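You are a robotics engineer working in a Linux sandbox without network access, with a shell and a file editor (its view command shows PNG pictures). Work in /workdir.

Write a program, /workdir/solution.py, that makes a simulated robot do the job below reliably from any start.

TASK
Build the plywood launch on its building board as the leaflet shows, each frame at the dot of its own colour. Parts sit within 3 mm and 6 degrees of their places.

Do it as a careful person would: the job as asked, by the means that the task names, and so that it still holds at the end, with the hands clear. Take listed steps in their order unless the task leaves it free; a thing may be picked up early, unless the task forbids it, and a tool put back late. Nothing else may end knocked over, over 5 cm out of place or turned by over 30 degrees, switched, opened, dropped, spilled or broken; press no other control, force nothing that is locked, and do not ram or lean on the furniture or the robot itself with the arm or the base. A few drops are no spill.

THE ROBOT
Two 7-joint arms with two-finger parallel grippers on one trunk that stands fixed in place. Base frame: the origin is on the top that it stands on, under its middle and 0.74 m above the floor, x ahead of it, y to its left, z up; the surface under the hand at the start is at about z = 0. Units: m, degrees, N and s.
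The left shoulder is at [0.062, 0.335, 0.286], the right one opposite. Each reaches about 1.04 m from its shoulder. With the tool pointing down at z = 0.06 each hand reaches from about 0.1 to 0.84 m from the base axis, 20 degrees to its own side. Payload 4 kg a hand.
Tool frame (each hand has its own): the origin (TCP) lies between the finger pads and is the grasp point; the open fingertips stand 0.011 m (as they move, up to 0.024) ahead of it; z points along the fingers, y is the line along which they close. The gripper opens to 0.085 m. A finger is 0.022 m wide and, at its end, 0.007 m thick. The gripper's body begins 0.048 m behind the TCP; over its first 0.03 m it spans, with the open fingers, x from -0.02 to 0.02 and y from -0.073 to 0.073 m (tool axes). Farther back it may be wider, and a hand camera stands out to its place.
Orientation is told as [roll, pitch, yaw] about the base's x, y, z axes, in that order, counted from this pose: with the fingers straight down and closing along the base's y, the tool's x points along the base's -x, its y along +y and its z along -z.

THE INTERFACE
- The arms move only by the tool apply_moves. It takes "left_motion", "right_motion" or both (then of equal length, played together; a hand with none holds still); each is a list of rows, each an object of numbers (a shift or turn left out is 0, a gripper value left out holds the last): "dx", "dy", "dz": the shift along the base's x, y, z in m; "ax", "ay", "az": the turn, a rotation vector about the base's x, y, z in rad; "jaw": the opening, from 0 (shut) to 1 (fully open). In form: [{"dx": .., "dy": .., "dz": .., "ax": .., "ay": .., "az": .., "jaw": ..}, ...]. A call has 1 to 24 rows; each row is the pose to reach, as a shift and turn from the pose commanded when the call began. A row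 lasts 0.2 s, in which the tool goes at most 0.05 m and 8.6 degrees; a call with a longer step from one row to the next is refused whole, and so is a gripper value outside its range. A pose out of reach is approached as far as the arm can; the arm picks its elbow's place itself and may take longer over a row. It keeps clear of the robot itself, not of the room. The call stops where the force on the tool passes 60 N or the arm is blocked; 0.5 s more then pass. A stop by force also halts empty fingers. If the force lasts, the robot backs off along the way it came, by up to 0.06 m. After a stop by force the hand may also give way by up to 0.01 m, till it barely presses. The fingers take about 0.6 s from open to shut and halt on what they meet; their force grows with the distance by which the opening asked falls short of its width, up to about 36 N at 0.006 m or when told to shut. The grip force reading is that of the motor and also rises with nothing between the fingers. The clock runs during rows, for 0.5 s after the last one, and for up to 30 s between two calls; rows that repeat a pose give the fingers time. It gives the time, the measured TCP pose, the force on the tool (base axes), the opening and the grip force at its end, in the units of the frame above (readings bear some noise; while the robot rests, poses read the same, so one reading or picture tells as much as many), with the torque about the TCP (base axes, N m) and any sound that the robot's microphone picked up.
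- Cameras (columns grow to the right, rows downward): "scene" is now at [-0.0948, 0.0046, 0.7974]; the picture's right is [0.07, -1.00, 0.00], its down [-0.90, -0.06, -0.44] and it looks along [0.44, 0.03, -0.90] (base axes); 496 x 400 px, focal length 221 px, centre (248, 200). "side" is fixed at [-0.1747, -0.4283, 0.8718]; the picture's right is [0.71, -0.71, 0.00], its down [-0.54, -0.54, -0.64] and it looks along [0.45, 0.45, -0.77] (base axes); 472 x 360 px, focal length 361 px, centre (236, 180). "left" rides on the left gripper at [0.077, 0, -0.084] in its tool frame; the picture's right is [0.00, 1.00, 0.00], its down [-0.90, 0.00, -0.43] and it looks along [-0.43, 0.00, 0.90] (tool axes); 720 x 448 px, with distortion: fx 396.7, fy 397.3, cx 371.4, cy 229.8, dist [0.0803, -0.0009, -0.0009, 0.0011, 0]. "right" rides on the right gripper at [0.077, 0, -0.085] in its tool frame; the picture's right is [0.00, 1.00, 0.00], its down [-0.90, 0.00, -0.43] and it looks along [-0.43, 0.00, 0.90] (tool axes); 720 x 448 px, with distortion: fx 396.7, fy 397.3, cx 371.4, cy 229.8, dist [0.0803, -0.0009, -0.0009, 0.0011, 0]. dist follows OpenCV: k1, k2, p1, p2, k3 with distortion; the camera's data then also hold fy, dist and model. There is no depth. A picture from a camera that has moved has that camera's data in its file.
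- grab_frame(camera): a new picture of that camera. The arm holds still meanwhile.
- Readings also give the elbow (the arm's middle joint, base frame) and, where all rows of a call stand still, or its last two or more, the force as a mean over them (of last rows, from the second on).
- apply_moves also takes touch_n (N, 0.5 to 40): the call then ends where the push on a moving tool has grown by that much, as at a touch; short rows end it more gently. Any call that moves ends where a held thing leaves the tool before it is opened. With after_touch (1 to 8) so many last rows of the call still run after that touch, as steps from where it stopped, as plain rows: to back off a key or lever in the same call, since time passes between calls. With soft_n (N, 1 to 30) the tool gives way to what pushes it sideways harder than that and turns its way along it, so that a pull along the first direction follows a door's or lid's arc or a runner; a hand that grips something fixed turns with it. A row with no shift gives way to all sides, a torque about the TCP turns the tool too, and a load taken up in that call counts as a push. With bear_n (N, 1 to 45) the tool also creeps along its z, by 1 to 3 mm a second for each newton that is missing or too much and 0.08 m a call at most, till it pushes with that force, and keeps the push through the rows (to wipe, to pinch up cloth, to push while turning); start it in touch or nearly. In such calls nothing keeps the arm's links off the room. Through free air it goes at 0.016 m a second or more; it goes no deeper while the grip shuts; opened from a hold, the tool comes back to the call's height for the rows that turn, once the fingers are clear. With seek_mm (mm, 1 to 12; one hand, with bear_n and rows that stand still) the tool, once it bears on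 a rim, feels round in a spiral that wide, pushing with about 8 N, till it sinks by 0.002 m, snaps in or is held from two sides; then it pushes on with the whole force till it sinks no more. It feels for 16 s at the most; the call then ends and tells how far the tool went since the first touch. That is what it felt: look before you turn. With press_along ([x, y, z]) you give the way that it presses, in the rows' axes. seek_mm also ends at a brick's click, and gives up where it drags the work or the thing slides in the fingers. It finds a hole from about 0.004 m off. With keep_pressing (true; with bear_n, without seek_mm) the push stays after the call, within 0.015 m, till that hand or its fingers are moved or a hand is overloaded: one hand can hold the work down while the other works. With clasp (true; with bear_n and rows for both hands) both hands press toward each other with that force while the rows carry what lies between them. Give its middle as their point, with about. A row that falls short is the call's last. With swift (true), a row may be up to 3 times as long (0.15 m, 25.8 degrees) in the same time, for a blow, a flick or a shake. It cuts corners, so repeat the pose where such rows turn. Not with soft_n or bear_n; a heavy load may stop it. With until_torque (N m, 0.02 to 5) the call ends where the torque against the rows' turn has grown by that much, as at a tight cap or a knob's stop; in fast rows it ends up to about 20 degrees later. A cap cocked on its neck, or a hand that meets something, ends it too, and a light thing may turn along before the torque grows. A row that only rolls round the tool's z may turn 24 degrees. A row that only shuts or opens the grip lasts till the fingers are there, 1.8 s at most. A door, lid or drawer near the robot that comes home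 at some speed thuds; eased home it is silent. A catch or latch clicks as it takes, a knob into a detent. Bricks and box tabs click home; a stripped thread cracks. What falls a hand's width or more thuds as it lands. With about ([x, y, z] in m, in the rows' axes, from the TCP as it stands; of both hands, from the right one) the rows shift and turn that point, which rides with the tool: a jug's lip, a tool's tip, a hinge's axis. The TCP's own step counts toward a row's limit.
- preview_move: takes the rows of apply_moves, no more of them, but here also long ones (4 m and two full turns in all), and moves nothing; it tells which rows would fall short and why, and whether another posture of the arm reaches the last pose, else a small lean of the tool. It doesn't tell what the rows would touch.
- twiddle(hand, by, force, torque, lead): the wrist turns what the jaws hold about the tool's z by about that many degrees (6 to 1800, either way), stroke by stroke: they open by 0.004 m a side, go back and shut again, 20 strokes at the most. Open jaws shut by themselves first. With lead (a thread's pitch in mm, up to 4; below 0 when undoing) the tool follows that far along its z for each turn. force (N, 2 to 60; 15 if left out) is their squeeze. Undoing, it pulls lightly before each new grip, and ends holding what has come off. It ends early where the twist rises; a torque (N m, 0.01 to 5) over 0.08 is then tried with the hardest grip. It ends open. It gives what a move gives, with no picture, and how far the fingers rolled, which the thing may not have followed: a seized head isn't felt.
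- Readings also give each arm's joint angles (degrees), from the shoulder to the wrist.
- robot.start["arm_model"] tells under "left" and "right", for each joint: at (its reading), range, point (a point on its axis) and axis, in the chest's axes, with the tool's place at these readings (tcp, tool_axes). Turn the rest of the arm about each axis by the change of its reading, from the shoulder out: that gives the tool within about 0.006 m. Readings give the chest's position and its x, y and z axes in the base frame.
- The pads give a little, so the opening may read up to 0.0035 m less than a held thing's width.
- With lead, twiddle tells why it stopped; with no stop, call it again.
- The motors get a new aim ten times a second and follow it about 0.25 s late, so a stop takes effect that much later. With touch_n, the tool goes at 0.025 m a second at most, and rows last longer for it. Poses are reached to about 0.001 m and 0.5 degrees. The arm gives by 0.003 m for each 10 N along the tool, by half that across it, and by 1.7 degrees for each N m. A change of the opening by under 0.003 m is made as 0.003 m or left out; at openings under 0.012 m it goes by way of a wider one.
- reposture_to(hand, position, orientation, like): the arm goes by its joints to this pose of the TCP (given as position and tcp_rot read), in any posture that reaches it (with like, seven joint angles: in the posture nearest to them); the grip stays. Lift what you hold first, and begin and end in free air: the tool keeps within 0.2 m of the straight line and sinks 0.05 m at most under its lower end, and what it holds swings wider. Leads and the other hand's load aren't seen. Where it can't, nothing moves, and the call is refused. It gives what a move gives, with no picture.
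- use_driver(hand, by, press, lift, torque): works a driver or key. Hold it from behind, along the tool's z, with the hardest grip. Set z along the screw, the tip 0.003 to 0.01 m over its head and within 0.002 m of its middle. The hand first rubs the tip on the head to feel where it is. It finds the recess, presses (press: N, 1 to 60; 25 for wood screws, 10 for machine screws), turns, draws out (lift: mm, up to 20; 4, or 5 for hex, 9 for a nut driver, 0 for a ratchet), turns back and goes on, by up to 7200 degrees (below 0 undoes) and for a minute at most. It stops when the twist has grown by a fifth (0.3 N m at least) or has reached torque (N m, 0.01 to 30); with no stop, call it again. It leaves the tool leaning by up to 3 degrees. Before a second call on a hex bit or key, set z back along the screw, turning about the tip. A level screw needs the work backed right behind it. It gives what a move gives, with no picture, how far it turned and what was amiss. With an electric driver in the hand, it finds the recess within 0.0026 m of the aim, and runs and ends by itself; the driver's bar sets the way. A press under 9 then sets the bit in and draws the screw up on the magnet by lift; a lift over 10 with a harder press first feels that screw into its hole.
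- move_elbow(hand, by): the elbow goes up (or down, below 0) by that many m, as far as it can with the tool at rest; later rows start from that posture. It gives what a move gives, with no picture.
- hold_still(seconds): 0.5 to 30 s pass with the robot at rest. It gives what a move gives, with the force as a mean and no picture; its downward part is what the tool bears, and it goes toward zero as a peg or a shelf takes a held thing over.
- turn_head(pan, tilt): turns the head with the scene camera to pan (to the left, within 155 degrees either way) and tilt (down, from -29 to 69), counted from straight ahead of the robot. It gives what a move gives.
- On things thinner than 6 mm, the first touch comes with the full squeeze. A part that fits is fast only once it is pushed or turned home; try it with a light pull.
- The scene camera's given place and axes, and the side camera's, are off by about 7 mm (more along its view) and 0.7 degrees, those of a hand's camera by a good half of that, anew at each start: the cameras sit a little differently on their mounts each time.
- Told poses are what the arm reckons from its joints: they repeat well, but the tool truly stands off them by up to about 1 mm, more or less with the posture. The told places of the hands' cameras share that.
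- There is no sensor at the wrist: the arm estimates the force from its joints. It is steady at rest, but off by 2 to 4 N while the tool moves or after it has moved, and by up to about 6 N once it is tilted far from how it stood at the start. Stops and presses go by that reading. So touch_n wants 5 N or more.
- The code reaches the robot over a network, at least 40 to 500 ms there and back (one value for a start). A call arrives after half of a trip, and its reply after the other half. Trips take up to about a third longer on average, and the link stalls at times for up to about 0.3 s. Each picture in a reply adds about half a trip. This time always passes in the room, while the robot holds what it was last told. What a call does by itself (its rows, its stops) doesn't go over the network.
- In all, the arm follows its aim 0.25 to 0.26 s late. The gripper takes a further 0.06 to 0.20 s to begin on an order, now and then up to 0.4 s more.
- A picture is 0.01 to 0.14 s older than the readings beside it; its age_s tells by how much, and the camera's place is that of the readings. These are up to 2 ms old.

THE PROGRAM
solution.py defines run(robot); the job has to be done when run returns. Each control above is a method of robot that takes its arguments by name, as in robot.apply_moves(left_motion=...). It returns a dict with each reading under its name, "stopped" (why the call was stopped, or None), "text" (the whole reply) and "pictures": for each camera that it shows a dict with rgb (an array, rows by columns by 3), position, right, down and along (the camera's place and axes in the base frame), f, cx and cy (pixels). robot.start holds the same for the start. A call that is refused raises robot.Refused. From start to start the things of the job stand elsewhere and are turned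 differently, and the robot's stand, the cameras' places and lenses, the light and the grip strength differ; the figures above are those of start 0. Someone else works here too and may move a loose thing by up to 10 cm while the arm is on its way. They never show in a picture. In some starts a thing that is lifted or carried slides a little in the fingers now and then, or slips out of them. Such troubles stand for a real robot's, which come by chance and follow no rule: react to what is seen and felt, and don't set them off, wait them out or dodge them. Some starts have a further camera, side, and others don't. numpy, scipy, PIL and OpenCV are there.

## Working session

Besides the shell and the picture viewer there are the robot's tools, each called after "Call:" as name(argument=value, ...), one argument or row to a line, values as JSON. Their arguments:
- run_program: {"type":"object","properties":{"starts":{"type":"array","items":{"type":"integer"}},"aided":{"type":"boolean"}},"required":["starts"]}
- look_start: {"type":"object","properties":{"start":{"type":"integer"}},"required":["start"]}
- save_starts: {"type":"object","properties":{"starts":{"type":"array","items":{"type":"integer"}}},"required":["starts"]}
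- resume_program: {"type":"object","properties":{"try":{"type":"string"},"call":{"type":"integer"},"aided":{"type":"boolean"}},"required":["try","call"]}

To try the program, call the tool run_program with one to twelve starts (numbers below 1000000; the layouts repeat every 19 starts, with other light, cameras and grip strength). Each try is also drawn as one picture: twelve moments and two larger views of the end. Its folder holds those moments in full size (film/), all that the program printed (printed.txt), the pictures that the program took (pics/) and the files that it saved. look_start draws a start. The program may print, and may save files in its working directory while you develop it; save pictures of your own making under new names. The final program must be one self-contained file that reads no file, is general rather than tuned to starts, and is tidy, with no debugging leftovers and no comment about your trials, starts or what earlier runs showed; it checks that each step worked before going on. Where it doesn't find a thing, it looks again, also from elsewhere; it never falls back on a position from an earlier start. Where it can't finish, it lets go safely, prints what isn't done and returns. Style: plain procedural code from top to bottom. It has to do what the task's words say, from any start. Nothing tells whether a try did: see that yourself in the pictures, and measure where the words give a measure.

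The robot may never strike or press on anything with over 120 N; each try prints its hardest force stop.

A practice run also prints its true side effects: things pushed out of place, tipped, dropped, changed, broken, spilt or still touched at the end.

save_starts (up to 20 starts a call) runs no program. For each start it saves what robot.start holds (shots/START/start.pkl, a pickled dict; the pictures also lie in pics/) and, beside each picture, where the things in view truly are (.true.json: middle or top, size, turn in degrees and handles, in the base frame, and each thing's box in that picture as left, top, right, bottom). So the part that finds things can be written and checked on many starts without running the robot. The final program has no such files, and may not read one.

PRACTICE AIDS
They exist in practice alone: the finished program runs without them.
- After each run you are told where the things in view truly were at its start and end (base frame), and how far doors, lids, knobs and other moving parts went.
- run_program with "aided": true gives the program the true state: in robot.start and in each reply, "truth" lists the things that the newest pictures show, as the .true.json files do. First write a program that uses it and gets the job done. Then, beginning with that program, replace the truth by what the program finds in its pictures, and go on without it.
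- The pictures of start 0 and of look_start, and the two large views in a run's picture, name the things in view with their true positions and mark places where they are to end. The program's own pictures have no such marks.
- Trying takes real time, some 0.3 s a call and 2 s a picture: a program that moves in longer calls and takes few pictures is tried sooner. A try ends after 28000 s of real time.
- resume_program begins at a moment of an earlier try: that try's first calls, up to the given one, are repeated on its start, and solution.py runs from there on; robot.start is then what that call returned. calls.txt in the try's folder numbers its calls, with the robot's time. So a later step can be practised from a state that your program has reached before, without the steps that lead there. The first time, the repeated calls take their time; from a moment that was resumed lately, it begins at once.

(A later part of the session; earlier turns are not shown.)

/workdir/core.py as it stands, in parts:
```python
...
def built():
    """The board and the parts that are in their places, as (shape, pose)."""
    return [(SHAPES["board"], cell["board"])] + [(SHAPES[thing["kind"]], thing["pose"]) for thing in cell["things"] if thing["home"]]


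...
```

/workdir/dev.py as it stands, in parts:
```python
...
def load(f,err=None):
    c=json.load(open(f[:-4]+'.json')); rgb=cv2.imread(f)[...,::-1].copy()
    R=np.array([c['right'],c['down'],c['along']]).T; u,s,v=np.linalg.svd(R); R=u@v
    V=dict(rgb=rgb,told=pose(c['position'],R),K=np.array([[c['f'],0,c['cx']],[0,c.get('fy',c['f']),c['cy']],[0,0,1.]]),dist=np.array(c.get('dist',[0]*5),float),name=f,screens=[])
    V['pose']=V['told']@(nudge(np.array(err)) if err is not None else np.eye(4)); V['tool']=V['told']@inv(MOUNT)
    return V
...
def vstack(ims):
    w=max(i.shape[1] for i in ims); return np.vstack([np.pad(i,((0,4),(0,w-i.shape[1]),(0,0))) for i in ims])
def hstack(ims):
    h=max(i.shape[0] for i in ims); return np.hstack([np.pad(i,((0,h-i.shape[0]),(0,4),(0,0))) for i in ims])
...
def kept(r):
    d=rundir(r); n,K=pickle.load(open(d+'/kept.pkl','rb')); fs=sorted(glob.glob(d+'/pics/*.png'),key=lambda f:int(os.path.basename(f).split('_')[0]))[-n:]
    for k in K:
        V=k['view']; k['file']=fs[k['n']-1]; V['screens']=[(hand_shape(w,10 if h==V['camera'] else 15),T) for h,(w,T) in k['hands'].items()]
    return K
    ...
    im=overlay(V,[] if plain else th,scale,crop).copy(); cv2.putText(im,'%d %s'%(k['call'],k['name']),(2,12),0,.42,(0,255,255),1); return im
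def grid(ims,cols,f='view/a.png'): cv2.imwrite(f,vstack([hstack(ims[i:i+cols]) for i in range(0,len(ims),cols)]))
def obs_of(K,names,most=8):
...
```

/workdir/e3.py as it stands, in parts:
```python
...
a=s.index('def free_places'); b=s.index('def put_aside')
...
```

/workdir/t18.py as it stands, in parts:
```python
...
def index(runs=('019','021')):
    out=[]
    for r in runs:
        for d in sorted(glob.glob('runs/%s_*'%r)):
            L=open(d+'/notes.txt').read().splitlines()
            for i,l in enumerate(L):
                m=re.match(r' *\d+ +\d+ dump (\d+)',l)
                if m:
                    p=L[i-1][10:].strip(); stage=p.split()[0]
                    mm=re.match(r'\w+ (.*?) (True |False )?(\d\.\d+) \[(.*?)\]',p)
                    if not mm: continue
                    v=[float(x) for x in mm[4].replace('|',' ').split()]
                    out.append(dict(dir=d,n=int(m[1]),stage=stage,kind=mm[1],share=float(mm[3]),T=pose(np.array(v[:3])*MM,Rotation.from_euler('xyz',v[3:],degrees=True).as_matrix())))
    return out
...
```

Call:
run_program(
  starts=[125,126,127,128,129,130,131,132,134,136,138,140],
)

```text
start 125: the program ran to its end; ended at 1730 s after 857 calls; force stops 0; side effects: none; picture: runs/025_start125/film.png
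truly, at the start (base frame, m): plywood keel middle [0.495, 0.117, 0.035], turned -90.0 degrees; red dot frame middle [0.285, 0.455, 0.039], turned -90.0 degrees; orange dot frame middle [0.415, 0.35, 0.035], turned -90.0 degrees; yellow dot frame middle [0.415, 0.403, 0.039], turned -90.0 degrees; green dot frame middle [0.285, 0.35, 0.039], turned -90.0 degrees; blue dot frame middle [0.415, 0.455, 0.035], turned -90.0 degrees; purple dot frame middle [0.285, 0.403, 0.039], turned -90.0 degrees; ballast saddle middle [0.152, 0.329, 0.011], turned -90.0 degrees; ballast saddle middle [0.328, 0.537, 0.011], turned 61.0 degrees; deck stringer middle [0.251, 0.045, 0.015], turned -1.0 degrees; deck stringer middle [0.45, 0.12, 0.015], turned -90.0 degrees; aft deck middle [0.41, -0.161, 0.016], turned -6.0 degrees; fore deck middle [0.661, -0.14, 0.009], turned 158.0 degrees; wheelhouse middle [0.079, -0.172, 0.022], turned -46.0 degrees; wheelhouse roof middle [0.188, -0.104, 0.012], turned 102.0 degrees; ship funnel middle [0.14, 0.209, 0.021], turned -89.0 degrees
truly, at the end (base frame, m): plywood keel middle [0.29, 0.117, 0.043], turned -90.0 degrees; red dot frame middle [0.29, 0.255, 0.046], turned -90.0 degrees; orange dot frame middle [0.29, 0.205, 0.043], turned 90.0 degrees; yellow dot frame middle [0.29, 0.155, 0.047], turned -90.0 degrees; green dot frame middle [0.29, 0.105, 0.046], turned 90.0 degrees; blue dot frame middle [0.29, 0.055, 0.043], turned 90.0 degrees; purple dot frame middle [0.29, 0.008, 0.046], turned 90.0 degrees; ballast saddle middle [0.29, 0.13, 0.045], turned -90.0 degrees; ballast saddle middle [0.29, 0.179, 0.045], turned -90.0 degrees; deck stringer middle [0.312, 0.155, 0.066], turned -90.0 degrees; deck stringer middle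 [0.268, 0.155, 0.066], turned 90.0 degrees; aft deck middle [0.291, 0.2, 0.09], turned -90.0 degrees; fore deck middle [0.291, 0.046, 0.083], turned -90.0 degrees; wheelhouse middle [0.291, 0.064, 0.1], turned -90.0 degrees; wheelhouse roof middle [0.291, 0.064, 0.127], turned 90.0 degrees; ship funnel middle [0.292, 0.19, 0.113], turned -148.0 degrees
the orange frame slipped out of the fingers
the saddle needs another grip
The launch is built.
t 1730.3 calls 857 real 1677

start 126: the program ran to its end; ended at 1366 s after 845 calls; force stops 0; side effects: none; picture: runs/025_start126/film.png
truly, at the start (base frame, m): plywood keel middle [0.395, -0.083, 0.035], turned -90.0 degrees; red dot frame middle [0.185, 0.255, 0.039], turned -90.0 degrees; orange dot frame middle [0.315, 0.15, 0.035], turned -90.0 degrees; yellow dot frame middle [0.315, 0.203, 0.039], turned -90.0 degrees; green dot frame middle [0.185, 0.15, 0.039], turned -90.0 degrees; blue dot frame middle [0.315, 0.255, 0.035], turned -90.0 degrees; purple dot frame middle [0.185, 0.203, 0.039], turned -90.0 degrees; ballast saddle middle [0.562, 0.237, 0.011], turned -163.0 degrees; ballast saddle middle [0.216, 0.325, 0.011], turned -58.0 degrees; deck stringer middle [0.423, -0.053, 0.008], turned -94.0 degrees; deck stringer middle [0.35, -0.08, 0.015], turned -90.0 degrees; aft deck middle [0.283, -0.339, 0.016], turned -126.0 degrees; fore deck middle [0.499, -0.367, 0.009], turned -94.0 degrees; wheelhouse middle [0.062, -0.224, 0.022], turned -123.0 degrees; wheelhouse roof middle [0.072, -0.433, 0.012], turned 4.0 degrees; ship funnel middle [0.408, 0.216, 0.021], turned 172.0 degrees
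truly, at the end (base frame, m): plywood keel middle [0.19, -0.083, 0.043], turned -90.0 degrees; red dot frame middle [0.19, 0.055, 0.046], turned -90.0 degrees; orange dot frame middle [0.19, 0.005, 0.043], turned -90.0 degrees; yellow dot frame middle [0.19, -0.045, 0.047], turned -90.0 degrees; green dot frame middle [0.19, -0.096, 0.046], turned -90.0 degrees; blue dot frame middle [0.19, -0.145, 0.043], turned -90.0 degrees; purple dot frame middle [0.191, -0.193, 0.046], turned 90.0 degrees; ballast saddle middle [0.19, -0.021, 0.045], turned -90.0 degrees; deck stringer middle [0.212, -0.046, 0.066], turned -90.0 degrees; deck stringer middle [0.168, -0.045, 0.066], turned -90.0 degrees; aft deck middle [0.191, 0.0, 0.09], turned -90.0 degrees; fore deck middle [0.191, -0.155, 0.083], turned -90.0 degrees; wheelhouse middle [0.192, -0.136, 0.1], turned -90.0 degrees; wheelhouse roof middle [0.192, -0.136, 0.127], turned 90.0 degrees; ship funnel middle [0.191, -0.011, 0.113], turned 82.0 degrees; deck bollard middle [0.167, 0.039, 0.086], turned 132.0 degrees
the saddle needs another grip
the roof slipped out of the fingers
The launch is built.
t 1365.8 calls 845 real 1589

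start 127: the program ran to its end; ended at 1369 s after 847 calls; force stops 0; side effects: none; picture: runs/025_start127/film.png
truly, at the start (base frame, m): plywood keel middle [0.395, -0.033, 0.035], turned -90.0 degrees; red dot frame middle [0.185, 0.305, 0.039], turned -90.0 degrees; orange dot frame middle [0.315, 0.2, 0.035], turned -90.0 degrees; yellow dot frame middle [0.315, 0.253, 0.039], turned -90.0 degrees; green dot frame middle [0.185, 0.2, 0.039], turned -90.0 degrees; blue dot frame middle [0.315, 0.305, 0.035], turned -90.0 degrees; purple dot frame middle [0.185, 0.253, 0.039], turned -90.0 degrees; ballast saddle middle [0.455, 0.326, 0.011], turned 16.0 degrees; ballast saddle middle [0.22, 0.39, 0.011], turned 74.0 degrees; deck stringer middle [0.174, -0.085, 0.015], turned 159.0 degrees; deck stringer middle [0.222, 0.049, 0.015], turned 161.0 degrees; aft deck middle [0.304, -0.355, 0.016], turned -173.0 degrees; fore deck middle [0.502, -0.318, 0.009], turned -139.0 degrees; wheelhouse middle [0.18, -0.296, 0.022], turned -72.0 degrees; wheelhouse roof middle [0.032, -0.171, 0.012], turned -175.0 degrees; ship funnel middle [0.329, 0.121, 0.021], turned 96.0 degrees
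truly, at the end (base frame, m): plywood keel middle [0.19, -0.033, 0.043], turned -90.0 degrees; red dot frame middle [0.19, 0.105, 0.046], turned -90.0 degrees; orange dot frame middle [0.19, 0.055, 0.043], turned 91.0 degrees; yellow dot frame middle [0.19, 0.005, 0.047], turned 90.0 degrees; green dot frame middle [0.19, -0.046, 0.046], turned 90.0 degrees; blue dot frame middle [0.19, -0.096, 0.043], turned 90.0 degrees; purple dot frame middle [0.19, -0.143, 0.046], turned 90.0 degrees; ballast saddle middle [0.19, 0.029, 0.045], turned -90.0 degrees; deck stringer middle [0.168, 0.004, 0.066], turned -90.0 degrees; deck stringer middle [0.212, 0.005, 0.066], turned 90.0 degrees; aft deck middle [0.191, 0.05, 0.09], turned -90.0 degrees; fore deck middle [0.19, -0.104, 0.083], turned -90.0 degrees; wheelhouse middle [0.191, -0.086, 0.1], turned -90.0 degrees; wheelhouse roof middle [0.191, -0.086, 0.127], turned -90.0 degrees; ship funnel middle [0.191, 0.04, 0.113], turned 36.0 degrees; deck bollard middle [0.167, 0.09, 0.086], turned -65.0 degrees
The launch is built.
t 1369.2 calls 847 real 1495

start 128: the program ran to its end; ended at 1556 s after 820 calls; force stops 0; side effects: none; picture: runs/025_start128/film.png
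truly, at the start (base frame, m): plywood keel middle [0.395, -0.083, 0.035], turned -90.0 degrees; red dot frame middle [0.185, 0.255, 0.039], turned -90.0 degrees; orange dot frame middle [0.315, 0.15, 0.035], turned -90.0 degrees; yellow dot frame middle [0.315, 0.203, 0.039], turned -90.0 degrees; green dot frame middle [0.185, 0.15, 0.039], turned -90.0 degrees; blue dot frame middle [0.315, 0.255, 0.035], turned -90.0 degrees; purple dot frame middle [0.185, 0.203, 0.039], turned -90.0 degrees; ballast saddle middle [0.087, 0.19, 0.011], turned 128.0 degrees; ballast saddle middle [0.327, 0.407, 0.011], turned 62.0 degrees; deck stringer middle [0.198, -0.059, 0.015], turned 7.0 degrees; deck stringer middle [0.35, -0.08, 0.015], turned -90.0 degrees; aft deck middle [0.313, -0.324, 0.016], turned -92.0 degrees; fore deck middle [0.515, -0.41, 0.009], turned 73.0 degrees; wheelhouse middle [0.201, -0.439, 0.022], turned -121.0 degrees; wheelhouse roof middle [-0.013, -0.209, 0.012], turned -76.0 degrees; ship funnel middle [0.1, 0.247, 0.021], turned 101.0 degrees
truly, at the end (base frame, m): plywood keel middle [0.19, -0.083, 0.043], turned -90.0 degrees; red dot frame middle [0.19, 0.055, 0.046], turned -91.0 degrees; orange dot frame middle [0.19, 0.005, 0.043], turned 90.0 degrees; yellow dot frame middle [0.19, -0.045, 0.047], turned 90.0 degrees; green dot frame middle [0.19, -0.095, 0.046], turned -90.0 degrees; blue dot frame middle [0.19, -0.145, 0.043], turned 90.0 degrees; purple dot frame middle [0.19, -0.192, 0.046], turned 90.0 degrees; ballast saddle middle [0.19, -0.019, 0.045], turned -90.0 degrees; ballast saddle middle [0.19, -0.07, 0.045], turned 90.0 degrees; deck stringer middle [0.212, -0.046, 0.066], turned -90.0 degrees; deck stringer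 middle [0.168, -0.044, 0.066], turned -90.0 degrees; aft deck middle [0.19, 0.0, 0.09], turned -89.0 degrees; fore deck middle [0.189, -0.154, 0.083], turned -90.0 degrees; wheelhouse middle [0.189, -0.136, 0.1], turned -90.0 degrees; wheelhouse roof middle [0.189, -0.136, 0.127], turned -90.0 degrees; ship funnel middle [0.19, -0.01, 0.113], turned 100.0 degrees
the fingers missed the stringer
The launch is built.
t 1556.1 calls 820 real 1584

start 129: the program ran to its end; ended at 1359 s after 815 calls; force stops 0; side effects: none; picture: runs/025_start129/film.png
truly, at the start (base frame, m): plywood keel middle [0.445, 0.067, 0.035], turned -90.0 degrees; red dot frame middle [0.235, 0.405, 0.039], turned -90.0 degrees; orange dot frame middle [0.365, 0.3, 0.035], turned -90.0 degrees; yellow dot frame middle [0.365, 0.353, 0.039], turned -90.0 degrees; green dot frame middle [0.235, 0.3, 0.039], turned -90.0 degrees; blue dot frame middle [0.365, 0.405, 0.035], turned -90.0 degrees; purple dot frame middle [0.235, 0.353, 0.039], turned -90.0 degrees; ballast saddle middle [0.225, 0.473, 0.011], turned 57.0 degrees; ballast saddle middle [0.442, 0.271, 0.011], turned 84.0 degrees; deck stringer middle [0.226, -0.03, 0.015], turned -23.0 degrees; deck stringer middle [0.186, 0.25, 0.008], turned -179.0 degrees; aft deck middle [0.261, -0.239, 0.016], turned -109.0 degrees; fore deck middle [0.608, -0.212, 0.009], turned -116.0 degrees; wheelhouse middle [0.11, 0.12, 0.022], turned -117.0 degrees; wheelhouse roof middle [0.048, -0.195, 0.012], turned 103.0 degrees; ship funnel middle [0.483, 0.223, 0.021], turned -180.0 degrees
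truly, at the end (base frame, m): plywood keel middle [0.24, 0.067, 0.043], turned -90.0 degrees; red dot frame middle [0.24, 0.205, 0.046], turned -90.0 degrees; orange dot frame middle [0.24, 0.155, 0.043], turned 91.0 degrees; yellow dot frame middle [0.24, 0.105, 0.047], turned -90.0 degrees; green dot frame middle [0.24, 0.055, 0.046], turned -89.0 degrees; blue dot frame middle [0.24, 0.005, 0.043], turned -88.0 degrees; purple dot frame middle [0.24, -0.042, 0.046], turned 90.0 degrees; ballast saddle middle [0.24, 0.079, 0.045], turned -90.0 degrees; deck stringer middle [0.218, 0.104, 0.066], turned -90.0 degrees; deck stringer middle [0.262, 0.105, 0.066], turned 90.0 degrees; aft deck middle [0.239, 0.15, 0.09], turned -90.0 degrees; fore deck middle [0.241, -0.005, 0.083], turned -90.0 degrees; wheelhouse middle [0.241, 0.013, 0.1], turned -90.0 degrees; wheelhouse roof middle [0.241, 0.013, 0.127], turned 90.0 degrees; ship funnel middle [0.239, 0.139, 0.113], turned -120.0 degrees; deck bollard middle [0.263, 0.189, 0.086], turned -60.0 degrees
The launch is built.
t 1358.9 calls 815 real 1506

start 130: the program ran to its end; ended at 1416 s after 781 calls; force stops 0; side effects: none; picture: runs/025_start130/film.png
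truly, at the start (base frame, m): plywood keel middle [0.495, 0.117, 0.035], turned -90.0 degrees; red dot frame middle [0.285, 0.455, 0.039], turned -90.0 degrees; orange dot frame middle [0.415, 0.35, 0.035], turned -90.0 degrees; yellow dot frame middle [0.415, 0.403, 0.039], turned -90.0 degrees; green dot frame middle [0.285, 0.35, 0.039], turned -90.0 degrees; blue dot frame middle [0.415, 0.455, 0.035], turned -90.0 degrees; purple dot frame middle [0.285, 0.403, 0.039], turned -90.0 degrees; ballast saddle middle [0.371, 0.552, 0.011], turned -154.0 degrees; ballast saddle middle [0.548, 0.53, 0.011], turned -39.0 degrees; deck stringer middle [0.323, 0.21, 0.015], turned 0.0 degrees; deck stringer middle [0.45, 0.12, 0.015], turned -90.0 degrees; aft deck middle [0.356, -0.182, 0.016], turned 26.0 degrees; fore deck middle [0.654, -0.174, 0.009], turned -166.0 degrees; wheelhouse middle [0.22, -0.13, 0.022], turned -107.0 degrees; wheelhouse roof middle [0.1, -0.208, 0.012], turned -105.0 degrees; ship funnel middle [0.184, 0.574, 0.021], turned -136.0 degrees
truly, at the end (base frame, m): plywood keel middle [0.29, 0.117, 0.043], turned -90.0 degrees; red dot frame middle [0.29, 0.255, 0.046], turned 91.0 degrees; orange dot frame middle [0.29, 0.205, 0.043], turned -90.0 degrees; yellow dot frame middle [0.29, 0.155, 0.047], turned -90.0 degrees; green dot frame middle [0.29, 0.105, 0.046], turned 90.0 degrees; blue dot frame middle [0.29, 0.055, 0.043], turned -90.0 degrees; purple dot frame middle [0.29, 0.008, 0.046], turned 90.0 degrees; ballast saddle middle [0.29, 0.13, 0.045], turned -90.0 degrees; ballast saddle middle [0.29, 0.18, 0.045], turned -90.0 degrees; deck stringer middle [0.268, 0.154, 0.066], turned 90.0 degrees; deck stringer middle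 [0.312, 0.155, 0.066], turned -90.0 degrees; aft deck middle [0.29, 0.2, 0.09], turned -89.0 degrees; fore deck middle [0.291, 0.045, 0.083], turned -90.0 degrees; wheelhouse middle [0.291, 0.064, 0.1], turned -90.0 degrees; wheelhouse roof middle [0.292, 0.063, 0.127], turned -90.0 degrees; ship funnel middle [0.29, 0.189, 0.113], turned -104.0 degrees
The launch is built.
t 1416.0 calls 781 real 1441

start 131: the program ran to its end; ended at 1427 s after 847 calls; force stops 0; side effects: none; picture: runs/025_start131/film.png
truly, at the start (base frame, m): plywood keel middle [0.395, 0.017, 0.035], turned -90.0 degrees; red dot frame middle [0.185, 0.355, 0.039], turned -90.0 degrees; orange dot frame middle [0.315, 0.25, 0.035], turned -90.0 degrees; yellow dot frame middle [0.315, 0.303, 0.039], turned -90.0 degrees; green dot frame middle [0.185, 0.25, 0.039], turned -90.0 degrees; blue dot frame middle [0.315, 0.355, 0.035], turned -90.0 degrees; purple dot frame middle [0.185, 0.303, 0.039], turned -90.0 degrees; ballast saddle middle [0.354, 0.423, 0.011], turned -4.0 degrees; ballast saddle middle [0.401, 0.328, 0.011], turned 90.0 degrees; deck stringer middle [0.2, -0.048, 0.015], turned 9.0 degrees; deck stringer middle [0.165, 0.064, 0.015], turned 0.0 degrees; aft deck middle [0.281, -0.257, 0.016], turned -89.0 degrees; fore deck middle [0.452, -0.273, 0.009], turned 125.0 degrees; wheelhouse middle [0.186, -0.201, 0.022], turned -92.0 degrees; wheelhouse roof middle [-0.019, -0.143, 0.012], turned -66.0 degrees; ship funnel middle [0.36, 0.482, 0.021], turned 81.0 degrees
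truly, at the end (base frame, m): plywood keel middle [0.19, 0.017, 0.043], turned -90.0 degrees; red dot frame middle [0.19, 0.154, 0.046], turned -91.0 degrees; orange dot frame middle [0.19, 0.105, 0.043], turned 90.0 degrees; yellow dot frame middle [0.19, 0.055, 0.047], turned 90.0 degrees; green dot frame middle [0.19, 0.005, 0.046], turned 90.0 degrees; blue dot frame middle [0.19, -0.046, 0.043], turned 90.0 degrees; purple dot frame middle [0.19, -0.092, 0.046], turned -90.0 degrees; ballast saddle middle [0.19, 0.029, 0.045], turned -91.0 degrees; ballast saddle middle [0.19, 0.079, 0.045], turned 90.0 degrees; deck stringer middle [0.168, 0.056, 0.066], turned 90.0 degrees; deck stringer middle [0.212, 0.054, 0.066], turned 90.0 degrees; aft deck middle [0.191, 0.099, 0.09], turned -90.0 degrees; fore deck middle [0.191, -0.056, 0.083], turned -90.0 degrees; wheelhouse middle [0.191, -0.038, 0.1], turned -90.0 degrees; wheelhouse roof middle [0.191, -0.037, 0.127], turned -90.0 degrees; ship funnel middle [0.191, 0.089, 0.113], turned -160.0 degrees
the funnel isn't where it was
The launch is built.
t 1426.6 calls 847 real 1517

start 132: the program ran to its end; ended at 1344 s after 788 calls; force stops 0; side effects: none; picture: runs/025_start132/film.png
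truly, at the start (base frame, m): plywood keel middle [0.495, -0.083, 0.035], turned -90.0 degrees; red dot frame middle [0.285, 0.255, 0.039], turned -90.0 degrees; orange dot frame middle [0.415, 0.15, 0.035], turned -90.0 degrees; yellow dot frame middle [0.415, 0.203, 0.039], turned -90.0 degrees; green dot frame middle [0.285, 0.15, 0.039], turned -90.0 degrees; blue dot frame middle [0.415, 0.255, 0.035], turned -90.0 degrees; purple dot frame middle [0.285, 0.203, 0.039], turned -90.0 degrees; ballast saddle middle [0.08, 0.052, 0.011], turned -147.0 degrees; ballast saddle middle [0.539, -0.147, 0.011], turned -89.0 degrees; deck stringer middle [0.298, -0.086, 0.015], turned 150.0 degrees; deck stringer middle [0.45, -0.08, 0.015], turned -90.0 degrees; aft deck middle [0.413, -0.387, 0.016], turned 167.0 degrees; fore deck middle [0.63, -0.359, 0.009], turned -16.0 degrees; wheelhouse middle [0.152, -0.173, 0.022], turned -98.0 degrees; wheelhouse roof middle [0.236, -0.466, 0.012], turned 2.0 degrees; ship funnel middle [0.301, 0.11, 0.021], turned -37.0 degrees
truly, at the end (base frame, m): plywood keel middle [0.29, -0.083, 0.043], turned -90.0 degrees; red dot frame middle [0.29, 0.055, 0.046], turned 90.0 degrees; orange dot frame middle [0.29, 0.005, 0.043], turned 90.0 degrees; yellow dot frame middle [0.29, -0.045, 0.047], turned 90.0 degrees; green dot frame middle [0.29, -0.095, 0.046], turned 90.0 degrees; blue dot frame middle [0.29, -0.145, 0.043], turned 90.0 degrees; purple dot frame middle [0.29, -0.192, 0.046], turned 90.0 degrees; ballast saddle middle [0.291, -0.07, 0.045], turned -90.0 degrees; ballast saddle middle [0.29, -0.02, 0.045], turned -90.0 degrees; deck stringer middle [0.268, -0.045, 0.066], turned -90.0 degrees; deck stringer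 middle [0.312, -0.044, 0.066], turned -90.0 degrees; aft deck middle [0.291, 0.0, 0.09], turned -90.0 degrees; fore deck middle [0.291, -0.155, 0.083], turned -90.0 degrees; wheelhouse middle [0.29, -0.136, 0.1], turned -90.0 degrees; wheelhouse roof middle [0.29, -0.136, 0.127], turned -90.0 degrees; ship funnel middle [0.291, -0.01, 0.113], turned -37.0 degrees
the saddle needs another grip
The launch is built.
t 1344.0 calls 788 real 1493

start 134: the program ran to its end; ended at 1474 s after 815 calls; force stops 0; side effects: none; picture: runs/025_start134/film.png
truly, at the start (base frame, m): plywood keel middle [0.495, 0.117, 0.035], turned -90.0 degrees; red dot frame middle [0.285, 0.455, 0.039], turned -90.0 degrees; orange dot frame middle [0.415, 0.35, 0.035], turned -90.0 degrees; yellow dot frame middle [0.415, 0.403, 0.039], turned -90.0 degrees; green dot frame middle [0.285, 0.35, 0.039], turned -90.0 degrees; blue dot frame middle [0.415, 0.455, 0.035], turned -90.0 degrees; purple dot frame middle [0.285, 0.403, 0.039], turned -90.0 degrees; ballast saddle middle [0.182, 0.248, 0.011], turned 81.0 degrees; ballast saddle middle [0.537, 0.155, 0.011], turned 6.0 degrees; deck stringer middle [0.272, 0.015, 0.015], turned 167.0 degrees; deck stringer middle [0.258, 0.168, 0.015], turned -167.0 degrees; aft deck middle [0.428, -0.137, 0.016], turned -112.0 degrees; fore deck middle [0.633, -0.14, 0.009], turned 22.0 degrees; wheelhouse middle [0.245, -0.107, 0.022], turned 59.0 degrees; wheelhouse roof middle [0.154, -0.205, 0.012], turned -140.0 degrees; ship funnel middle [0.492, 0.406, 0.021], turned 90.0 degrees
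truly, at the end (base frame, m): plywood keel middle [0.29, 0.117, 0.043], turned -90.0 degrees; red dot frame middle [0.29, 0.255, 0.046], turned 89.0 degrees; orange dot frame middle [0.29, 0.205, 0.043], turned -90.0 degrees; yellow dot frame middle [0.29, 0.155, 0.047], turned -90.0 degrees; green dot frame middle [0.29, 0.105, 0.046], turned 90.0 degrees; blue dot frame middle [0.29, 0.055, 0.043], turned -90.0 degrees; purple dot frame middle [0.29, 0.008, 0.046], turned 91.0 degrees; ballast saddle middle [0.291, 0.13, 0.045], turned 90.0 degrees; ballast saddle middle [0.29, 0.179, 0.045], turned 90.0 degrees; deck stringer middle [0.268, 0.155, 0.066], turned -90.0 degrees; deck stringer middle [0.312, 0.155, 0.066], turned -90.0 degrees; aft deck middle [0.29, 0.2, 0.09], turned -90.0 degrees; fore deck middle [0.291, 0.045, 0.083], turned -90.0 degrees; wheelhouse middle [0.291, 0.064, 0.1], turned -90.0 degrees; wheelhouse roof middle [0.291, 0.063, 0.127], turned -90.0 degrees; ship funnel middle [0.29, 0.189, 0.113], turned -30.0 degrees
The launch is built.
t 1473.8 calls 815 real 1512

start 136: the program ran to its end; ended at 2457 s after 1075 calls; force stops 0; side effects: none; picture: runs/025_start136/film.png
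truly, at the start (base frame, m): plywood keel middle [0.495, -0.083, 0.035], turned -90.0 degrees; red dot frame middle [0.285, 0.255, 0.039], turned -90.0 degrees; orange dot frame middle [0.415, 0.15, 0.035], turned -90.0 degrees; yellow dot frame middle [0.415, 0.203, 0.039], turned -90.0 degrees; green dot frame middle [0.285, 0.15, 0.039], turned -90.0 degrees; blue dot frame middle [0.415, 0.255, 0.035], turned -90.0 degrees; purple dot frame middle [0.285, 0.203, 0.039], turned -90.0 degrees; ballast saddle middle [0.157, 0.234, 0.011], turned 47.0 degrees; ballast saddle middle [0.468, 0.31, 0.011], turned 95.0 degrees; deck stringer middle [0.322, -0.183, 0.015], turned 2.0 degrees; deck stringer middle [0.288, -0.074, 0.015], turned -135.0 degrees; aft deck middle [0.399, -0.338, 0.016], turned -84.0 degrees; fore deck middle [0.589, -0.356, 0.009], turned 21.0 degrees; wheelhouse middle [0.097, -0.186, 0.022], turned -25.0 degrees; wheelhouse roof middle [0.209, -0.371, 0.012], turned 3.0 degrees; ship funnel middle [0.392, -0.235, 0.021], turned -94.0 degrees
truly, at the end (base frame, m): plywood keel middle [0.29, -0.083, 0.043], turned -90.0 degrees; red dot frame middle [0.29, 0.054, 0.046], turned 90.0 degrees; orange dot frame middle [0.29, 0.004, 0.043], turned -91.0 degrees; yellow dot frame middle [0.29, -0.046, 0.047], turned -90.0 degrees; green dot frame middle [0.29, -0.096, 0.046], turned -91.0 degrees; blue dot frame middle [0.29, -0.146, 0.043], turned -91.0 degrees; purple dot frame middle [0.29, -0.193, 0.046], turned -90.0 degrees; ballast saddle middle [0.29, -0.069, 0.045], turned 90.0 degrees; ballast saddle middle [0.29, -0.021, 0.045], turned -90.0 degrees; deck stringer middle [0.268, -0.045, 0.066], turned 90.0 degrees; deck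 stringer middle [0.312, -0.045, 0.066], turned 90.0 degrees; aft deck middle [0.29, 0.0, 0.09], turned -90.0 degrees; fore deck middle [0.291, -0.155, 0.083], turned -90.0 degrees; wheelhouse middle [0.291, -0.137, 0.1], turned -90.0 degrees; wheelhouse roof middle [0.291, -0.137, 0.127], turned 90.0 degrees; ship funnel middle [0.29, -0.009, 0.113], turned 54.0 degrees
the fingers met something on the way to the stringer
the fingers met something on the way to the stringer
the fingers missed the stringer
the stringer lay badly and was pushed along
the fingers met something on the way to the stringer
the stringer isn't where it was
the stringer lay badly and was pushed along
The launch is built.
t 2456.8 calls 1075 real 2248

start 138: the program ran to its end; ended at 1275 s after 737 calls; force stops 0; side effects: none; picture: runs/025_start138/film.png
truly, at the start (base frame, m): plywood keel middle [0.495, -0.083, 0.035], turned -90.0 degrees; red dot frame middle [0.285, 0.255, 0.039], turned -90.0 degrees; orange dot frame middle [0.415, 0.15, 0.035], turned -90.0 degrees; yellow dot frame middle [0.415, 0.203, 0.039], turned -90.0 degrees; green dot frame middle [0.285, 0.15, 0.039], turned -90.0 degrees; blue dot frame middle [0.415, 0.255, 0.035], turned -90.0 degrees; purple dot frame middle [0.285, 0.203, 0.039], turned -90.0 degrees; ballast saddle middle [0.151, -0.083, 0.011], turned -27.0 degrees; ballast saddle middle [0.47, 0.316, 0.011], turned 9.0 degrees; deck stringer middle [0.405, -0.08, 0.015], turned -90.0 degrees; deck stringer middle [0.533, -0.077, 0.008], turned 86.0 degrees; aft deck middle [0.405, -0.354, 0.016], turned -90.0 degrees; fore deck middle [0.592, -0.413, 0.009], turned -126.0 degrees; wheelhouse middle [0.304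, -0.314, 0.022], turned -149.0 degrees; wheelhouse roof middle [0.241, -0.423, 0.012], turned 63.0 degrees; ship funnel middle [0.154, 0.253, 0.021], turned 47.0 degrees
truly, at the end (base frame, m): plywood keel middle [0.29, -0.083, 0.043], turned -90.0 degrees; red dot frame middle [0.29, 0.055, 0.046], turned 90.0 degrees; orange dot frame middle [0.29, 0.005, 0.043], turned -90.0 degrees; yellow dot frame middle [0.29, -0.045, 0.047], turned -90.0 degrees; green dot frame middle [0.29, -0.095, 0.046], turned -90.0 degrees; blue dot frame middle [0.29, -0.145, 0.043], turned -91.0 degrees; purple dot frame middle [0.29, -0.192, 0.046], turned -90.0 degrees; ballast saddle middle [0.29, -0.07, 0.045], turned -90.0 degrees; ballast saddle middle [0.29, -0.02, 0.045], turned -90.0 degrees; deck stringer middle [0.312, -0.046, 0.066], turned -90.0 degrees; deck stringer middle [0.268, -0.044, 0.066], turned 90.0 degrees; aft deck middle [0.291, 0.0, 0.09], turned -90.0 degrees; fore deck middle [0.291, -0.155, 0.083], turned -90.0 degrees; wheelhouse middle [0.291, -0.136, 0.1], turned -90.0 degrees; wheelhouse roof middle [0.291, -0.136, 0.127], turned -90.0 degrees; ship funnel middle [0.291, -0.01, 0.113], turned 49.0 degrees
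the aft deck isn't where it was
The launch is built.
t 1275.4 calls 737 real 1384

start 140: the program ran to its end; ended at 1316 s after 774 calls; force stops 0; side effects: none; picture: runs/025_start140/film.png
truly, at the start (base frame, m): plywood keel middle [0.445, 0.067, 0.035], turned -90.0 degrees; red dot frame middle [0.235, 0.405, 0.039], turned -90.0 degrees; orange dot frame middle [0.365, 0.3, 0.035], turned -90.0 degrees; yellow dot frame middle [0.365, 0.353, 0.039], turned -90.0 degrees; green dot frame middle [0.235, 0.3, 0.039], turned -90.0 degrees; blue dot frame middle [0.365, 0.405, 0.035], turned -90.0 degrees; purple dot frame middle [0.235, 0.353, 0.039], turned -90.0 degrees; ballast saddle middle [0.542, 0.447, 0.011], turned -22.0 degrees; ballast saddle middle [0.473, 0.432, 0.011], turned -154.0 degrees; deck stringer middle [0.329, -0.018, 0.008], turned -89.0 degrees; deck stringer middle [0.402, 0.019, 0.014], turned 87.0 degrees; aft deck middle [0.283, -0.248, 0.016], turned 5.0 degrees; fore deck middle [0.562, -0.236, 0.009], turned -94.0 degrees; wheelhouse middle [0.41, -0.174, 0.022], turned -19.0 degrees; wheelhouse roof middle [0.063, -0.221, 0.012], turned -100.0 degrees; ship funnel middle [0.064, 0.087, 0.021], turned 163.0 degrees
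truly, at the end (base frame, m): plywood keel middle [0.24, 0.067, 0.043], turned -90.0 degrees; red dot frame middle [0.24, 0.205, 0.046], turned -90.0 degrees; orange dot frame middle [0.24, 0.155, 0.043], turned 90.0 degrees; yellow dot frame middle [0.24, 0.105, 0.047], turned -90.0 degrees; green dot frame middle [0.24, 0.055, 0.046], turned -90.0 degrees; blue dot frame middle [0.24, 0.005, 0.043], turned -90.0 degrees; purple dot frame middle [0.24, -0.042, 0.046], turned 90.0 degrees; ballast saddle middle [0.24, 0.131, 0.045], turned -90.0 degrees; ballast saddle middle [0.24, 0.08, 0.045], turned 90.0 degrees; deck stringer middle [0.262, 0.105, 0.066], turned 90.0 degrees; deck stringer middle [0.218, 0.106, 0.066], turned -90.0 degrees; aft deck middle [0.241, 0.15, 0.09], turned -90.0 degrees; fore deck middle [0.241, -0.005, 0.083], turned -90.0 degrees; wheelhouse middle [0.241, 0.014, 0.1], turned -90.0 degrees; wheelhouse roof middle [0.241, 0.014, 0.127], turned 90.0 degrees; ship funnel middle [0.241, 0.14, 0.113], turned 9.0 degrees
the aft deck isn't where it was
The launch is built.
t 1316.1 calls 774 real 1441
```

```bash
cd /workdir
mkdir -p old/c9 && cp p*.py old/c9/; ls runs/025_start125/film | tail -5; python3 sm.py 025 | grep -E "start|!|SKIP|last" | cut -c1-420; python3 - <<'E'
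import cv2,glob,numpy as np
im=cv2.imread('runs/025_start125/film.png'); print(im.shape)
for f in sorted(glob.glob('runs/025_start125/film/*'))[-3:]: print(f,cv2.imread(f).shape)
E
```

```text
07_901s.png
08_1058s.png
09_1245s.png
10_1546s.png
11_1730s.png
025_start125
   last: 819 18 mast: ok
025_start126
   last: 801 18 mast: ok
025_start127
   last: 810 18 mast: ok
025_start128
   416 10 stringer: g4/1 !426 fingers missed stringer! [0.88 452,212,2,90,0,180] g10/15 H1 ok
   last: 781 18 mast: ok
025_start129
   last: 780 18 mast: ok
025_start130
   last: 746 18 mast: ok
025_start131
   576 13 funnel: g24/0 !584 funnel isn't where it was! g24/2 ok
   last: 808 18 mast: ok
025_start132
   last: 746 18 mast: ok
025_start134
   last: 778 18 mast: ok
025_start136
   25 0 keel: g4/2 !33 fingers met something on way to stringer! [0.86 239,32,6,0,0,-88] g4/1 A g4/1 !82 fingers met something on way to stringer! [0.87 28,-121,0,0,0,0] [0.78 129,-2,5,0,0,-45] g4/3 A g4/0 ok
   563 10 stringer: g10/14 !576 fingers missed stringer! [0.76 62,-103,8,98,0,-180] g10/16 P(-111,-0) [0.77 62,-103,8,100,0,-180] g10/17 !638 fingers met something on way to stringer! [0.77 64,-103,8,100,0,-180] g10/17 !670 stringer isn't where it was! [0.76 63,-103,7,98,0,-180] g10/14 P(-67,-0) [0.9 -6,-92,1,0,0,-180] g4/1 ok
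   last: 1034 18 mast: ok
025_start138
   416 11 aft deck: g31.8/0 !422 aft deck isn't where it was! g31.8/0 ok
   last: 703 18 mast: ok
025_start140
   445 11 aft deck: g31.8/1 !451 aft deck isn't where it was! g31.8/1 ok
   last: 735 18 mast: ok
(1000, 1280, 3)
runs/025_start125/film/09_1245s.png (400, 640, 3)
runs/025_start125/film/10_1546s.png (400, 640, 3)
runs/025_start125/film/11_1730s.png (400, 640, 3)
```

View /workdir/runs/025_start125/film.png

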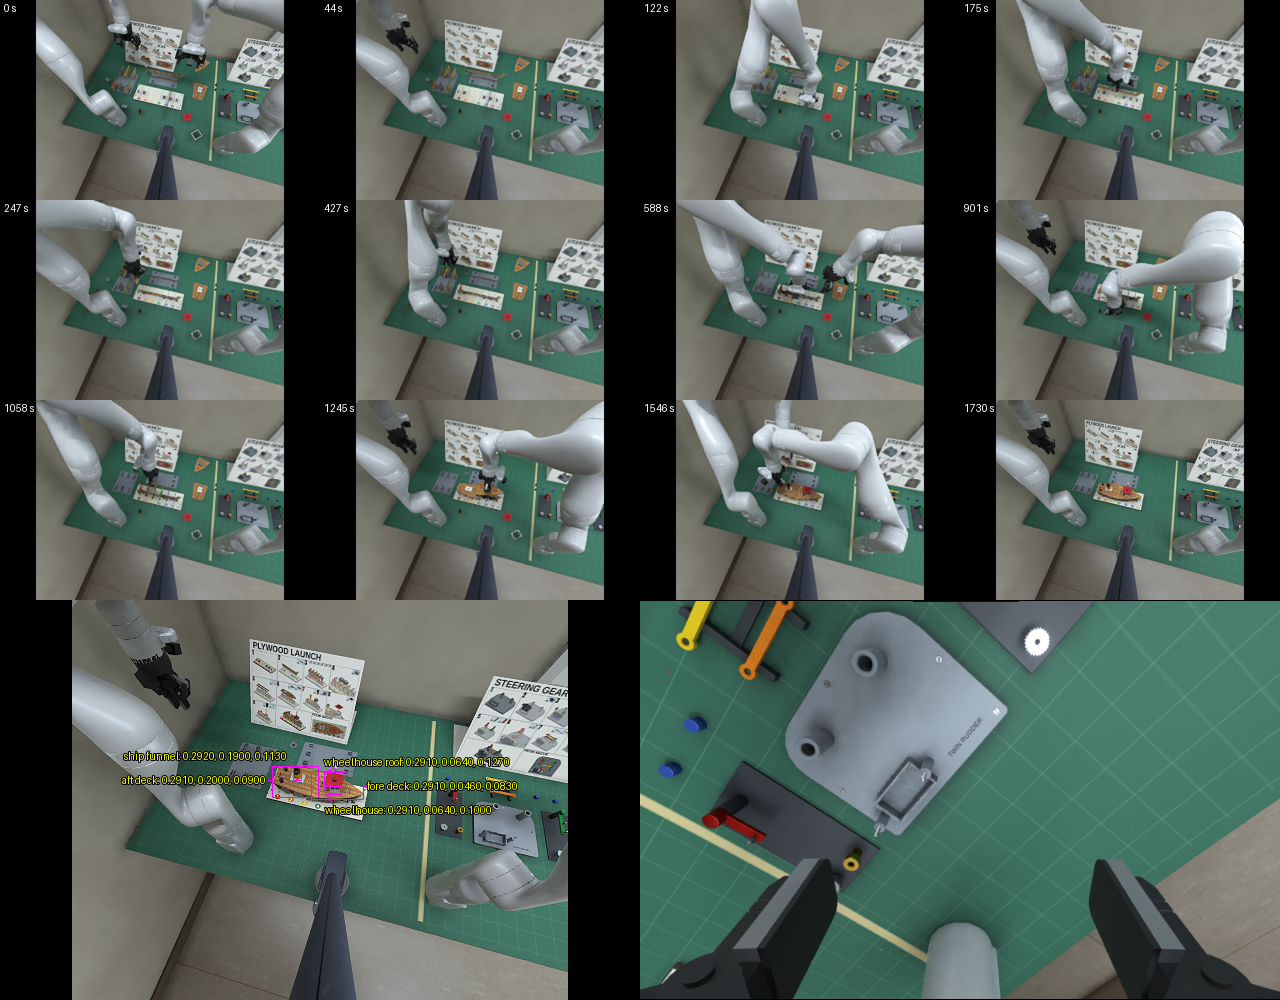

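```bash
cd /workdir && cat > ends.py <<'E'
"""ends.py RUN: the watcher's last picture of each try"""
import sys,glob,os,cv2,json,numpy as np
ims=[]
for d in sorted(glob.glob('runs/%s_*'%sys.argv[1]),key=lambda d:int(d.split('start')[1])):
    fs=sorted(glob.glob(d+'/pics/*.png'),key=lambda f:int(os.path.basename(f).split('_')[0]))[-2:]
    f=max(fs,key=lambda f:json.load(open(f[:-4]+'.json'))['along'][2])
    im=cv2.imread(f); im=(255*(im/255.)**.75).astype(np.uint8)[60:440,130:610]; im=cv2.resize(im,None,fx=.8,fy=.8,interpolation=cv2.INTER_AREA)
    cv2.putText(im,d.split('_')[1],(3,15),0,.5,(0,255,255),1); ims.append(im)
while len(ims)%4: ims.append(ims[0]*0)
cv2.imwrite('view/a.png',np.vstack([np.hstack(ims[i:i+4]) for i in range(0,len(ims),4)]))
E
python3 ends.py 025; grep -hE "done (bollard|mast)" runs/025_*/notes.txt | cut -c11-90 | awk '{printf "%s;%s",$0,(NR%3?"":"\n")}' | sed 's/ done //g' | cut -c1-220
```

```text
bollard [0.5 0.9 -0.1 | -0.8 0.1 -179.8] 0.83 ;bollard [0.2 0.7 0.4 | 0.3 -0.3 149.7] 0.74 ;mast [0.4 -0.1 -1.2 | 0.3 0.6 -60.2] 0.85 ;
bollard [0.5 0.6 0.1 | -0.1 -0.8 60.0] 0.85 ;bollard [-0.1 0.6 0.6 | -0.3 0.1 -150.4] 0.83 ;mast [-0.5 1.0 -1.0 | 0.4 -0.4 29.5] 0.86 ;
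bollard [0.2 0.8 0.2 | 0.8 0.0 -89.8] 0.8 ;bollard [0.2 0.9 0.0 | -0.1 -0.2 59.8] 0.84 ;mast [0.0 -0.0 -1.0 | 0.6 -0.3 -59.5] 0.81 ;
bollard [0.6 -0.5 1.5 | -0.2 0.1 150.1] 0.84 ;bollard [0.2 -0.6 1.0 | -0.2 0.8 30.1] 0.82 ;mast [0.5 -1.2 -0.3 | 0.0 0.2 30.4] 0.84 ;
bollard [0.8 -0.5 1.3 | -0.1 0.2 119.9] 0.8 ;bollard [0.8 -0.3 1.0 | -0.2 0.1 30.3] 0.86 ;mast [1.2 0.2 0.0 | 0.1 0.0 -59.9] 0.85 ;
bollard [0.4 -0.2 0.6 | 0.1 2.5 -29.4] 0.81 ;bollard [0.6 -0.1 0.3 | 0.3 -0.6 -179.0] 0.82 ;mast [1.2 1.7 -0.7 | -0.3 -0.1 119.3] 0.76 ;
bollard [0.9 0.7 0.9 | 0.3 0.3 -150.3] 0.82 ;bollard [0.8 1.0 0.7 | -0.4 0.5 119.0] 0.82 ;mast [1.1 1.1 -0.4 | 0.2 0.0 -58.9] 0.84 ;
bollard [0.4 0.9 0.1 | 0.0 -0.6 89.7] 0.83 ;bollard [0.2 1.0 0.4 | -0.2 0.8 -150.4] 0.81 ;mast [-0.7 -0.4 -0.9 | -0.3 -0.3 120.1] 0.84 ;
bollard [-1.0 0.2 0.5 | -0.1 -0.7 -119.5] 0.85 ;bollard [0.5 0.3 0.8 | -0.1 0.2 149.8] 0.8 ;mast [0.4 0.5 -0.5 | 0.3 0.0 -60.0] 0.91 ;
bollard [-0.6 0.5 0.7 | 0.4 -0.3 -30.5] 0.81 ;bollard [-0.2 0.5 0.3 | 1.8 -1.0 -60.0] 0.8 ;mast [1.1 0.4 -0.6 | -0.1 0.2 -150.0] 0.82 ;
bollard [0.5 1.1 0.3 | 0.0 -1.3 149.8] 0.82 ;bollard [0.3 1.0 0.3 | -0.1 -0.9 -179.6] 0.84 ;mast [-0.3 -0.1 -1.2 | 0.1 -0.4 -150.2] 0.89 ;
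bollard [0.1 -0.2 0.4 | 0.2 0.0 -60.0] 0.85 ;bollard [0.1 0.8 0.9 | -1.1 -0.2 90.2] 0.81 ;mast [0.1 0.0 -0.5 | -0.0 0.2 120.3] 0.79 ;
```

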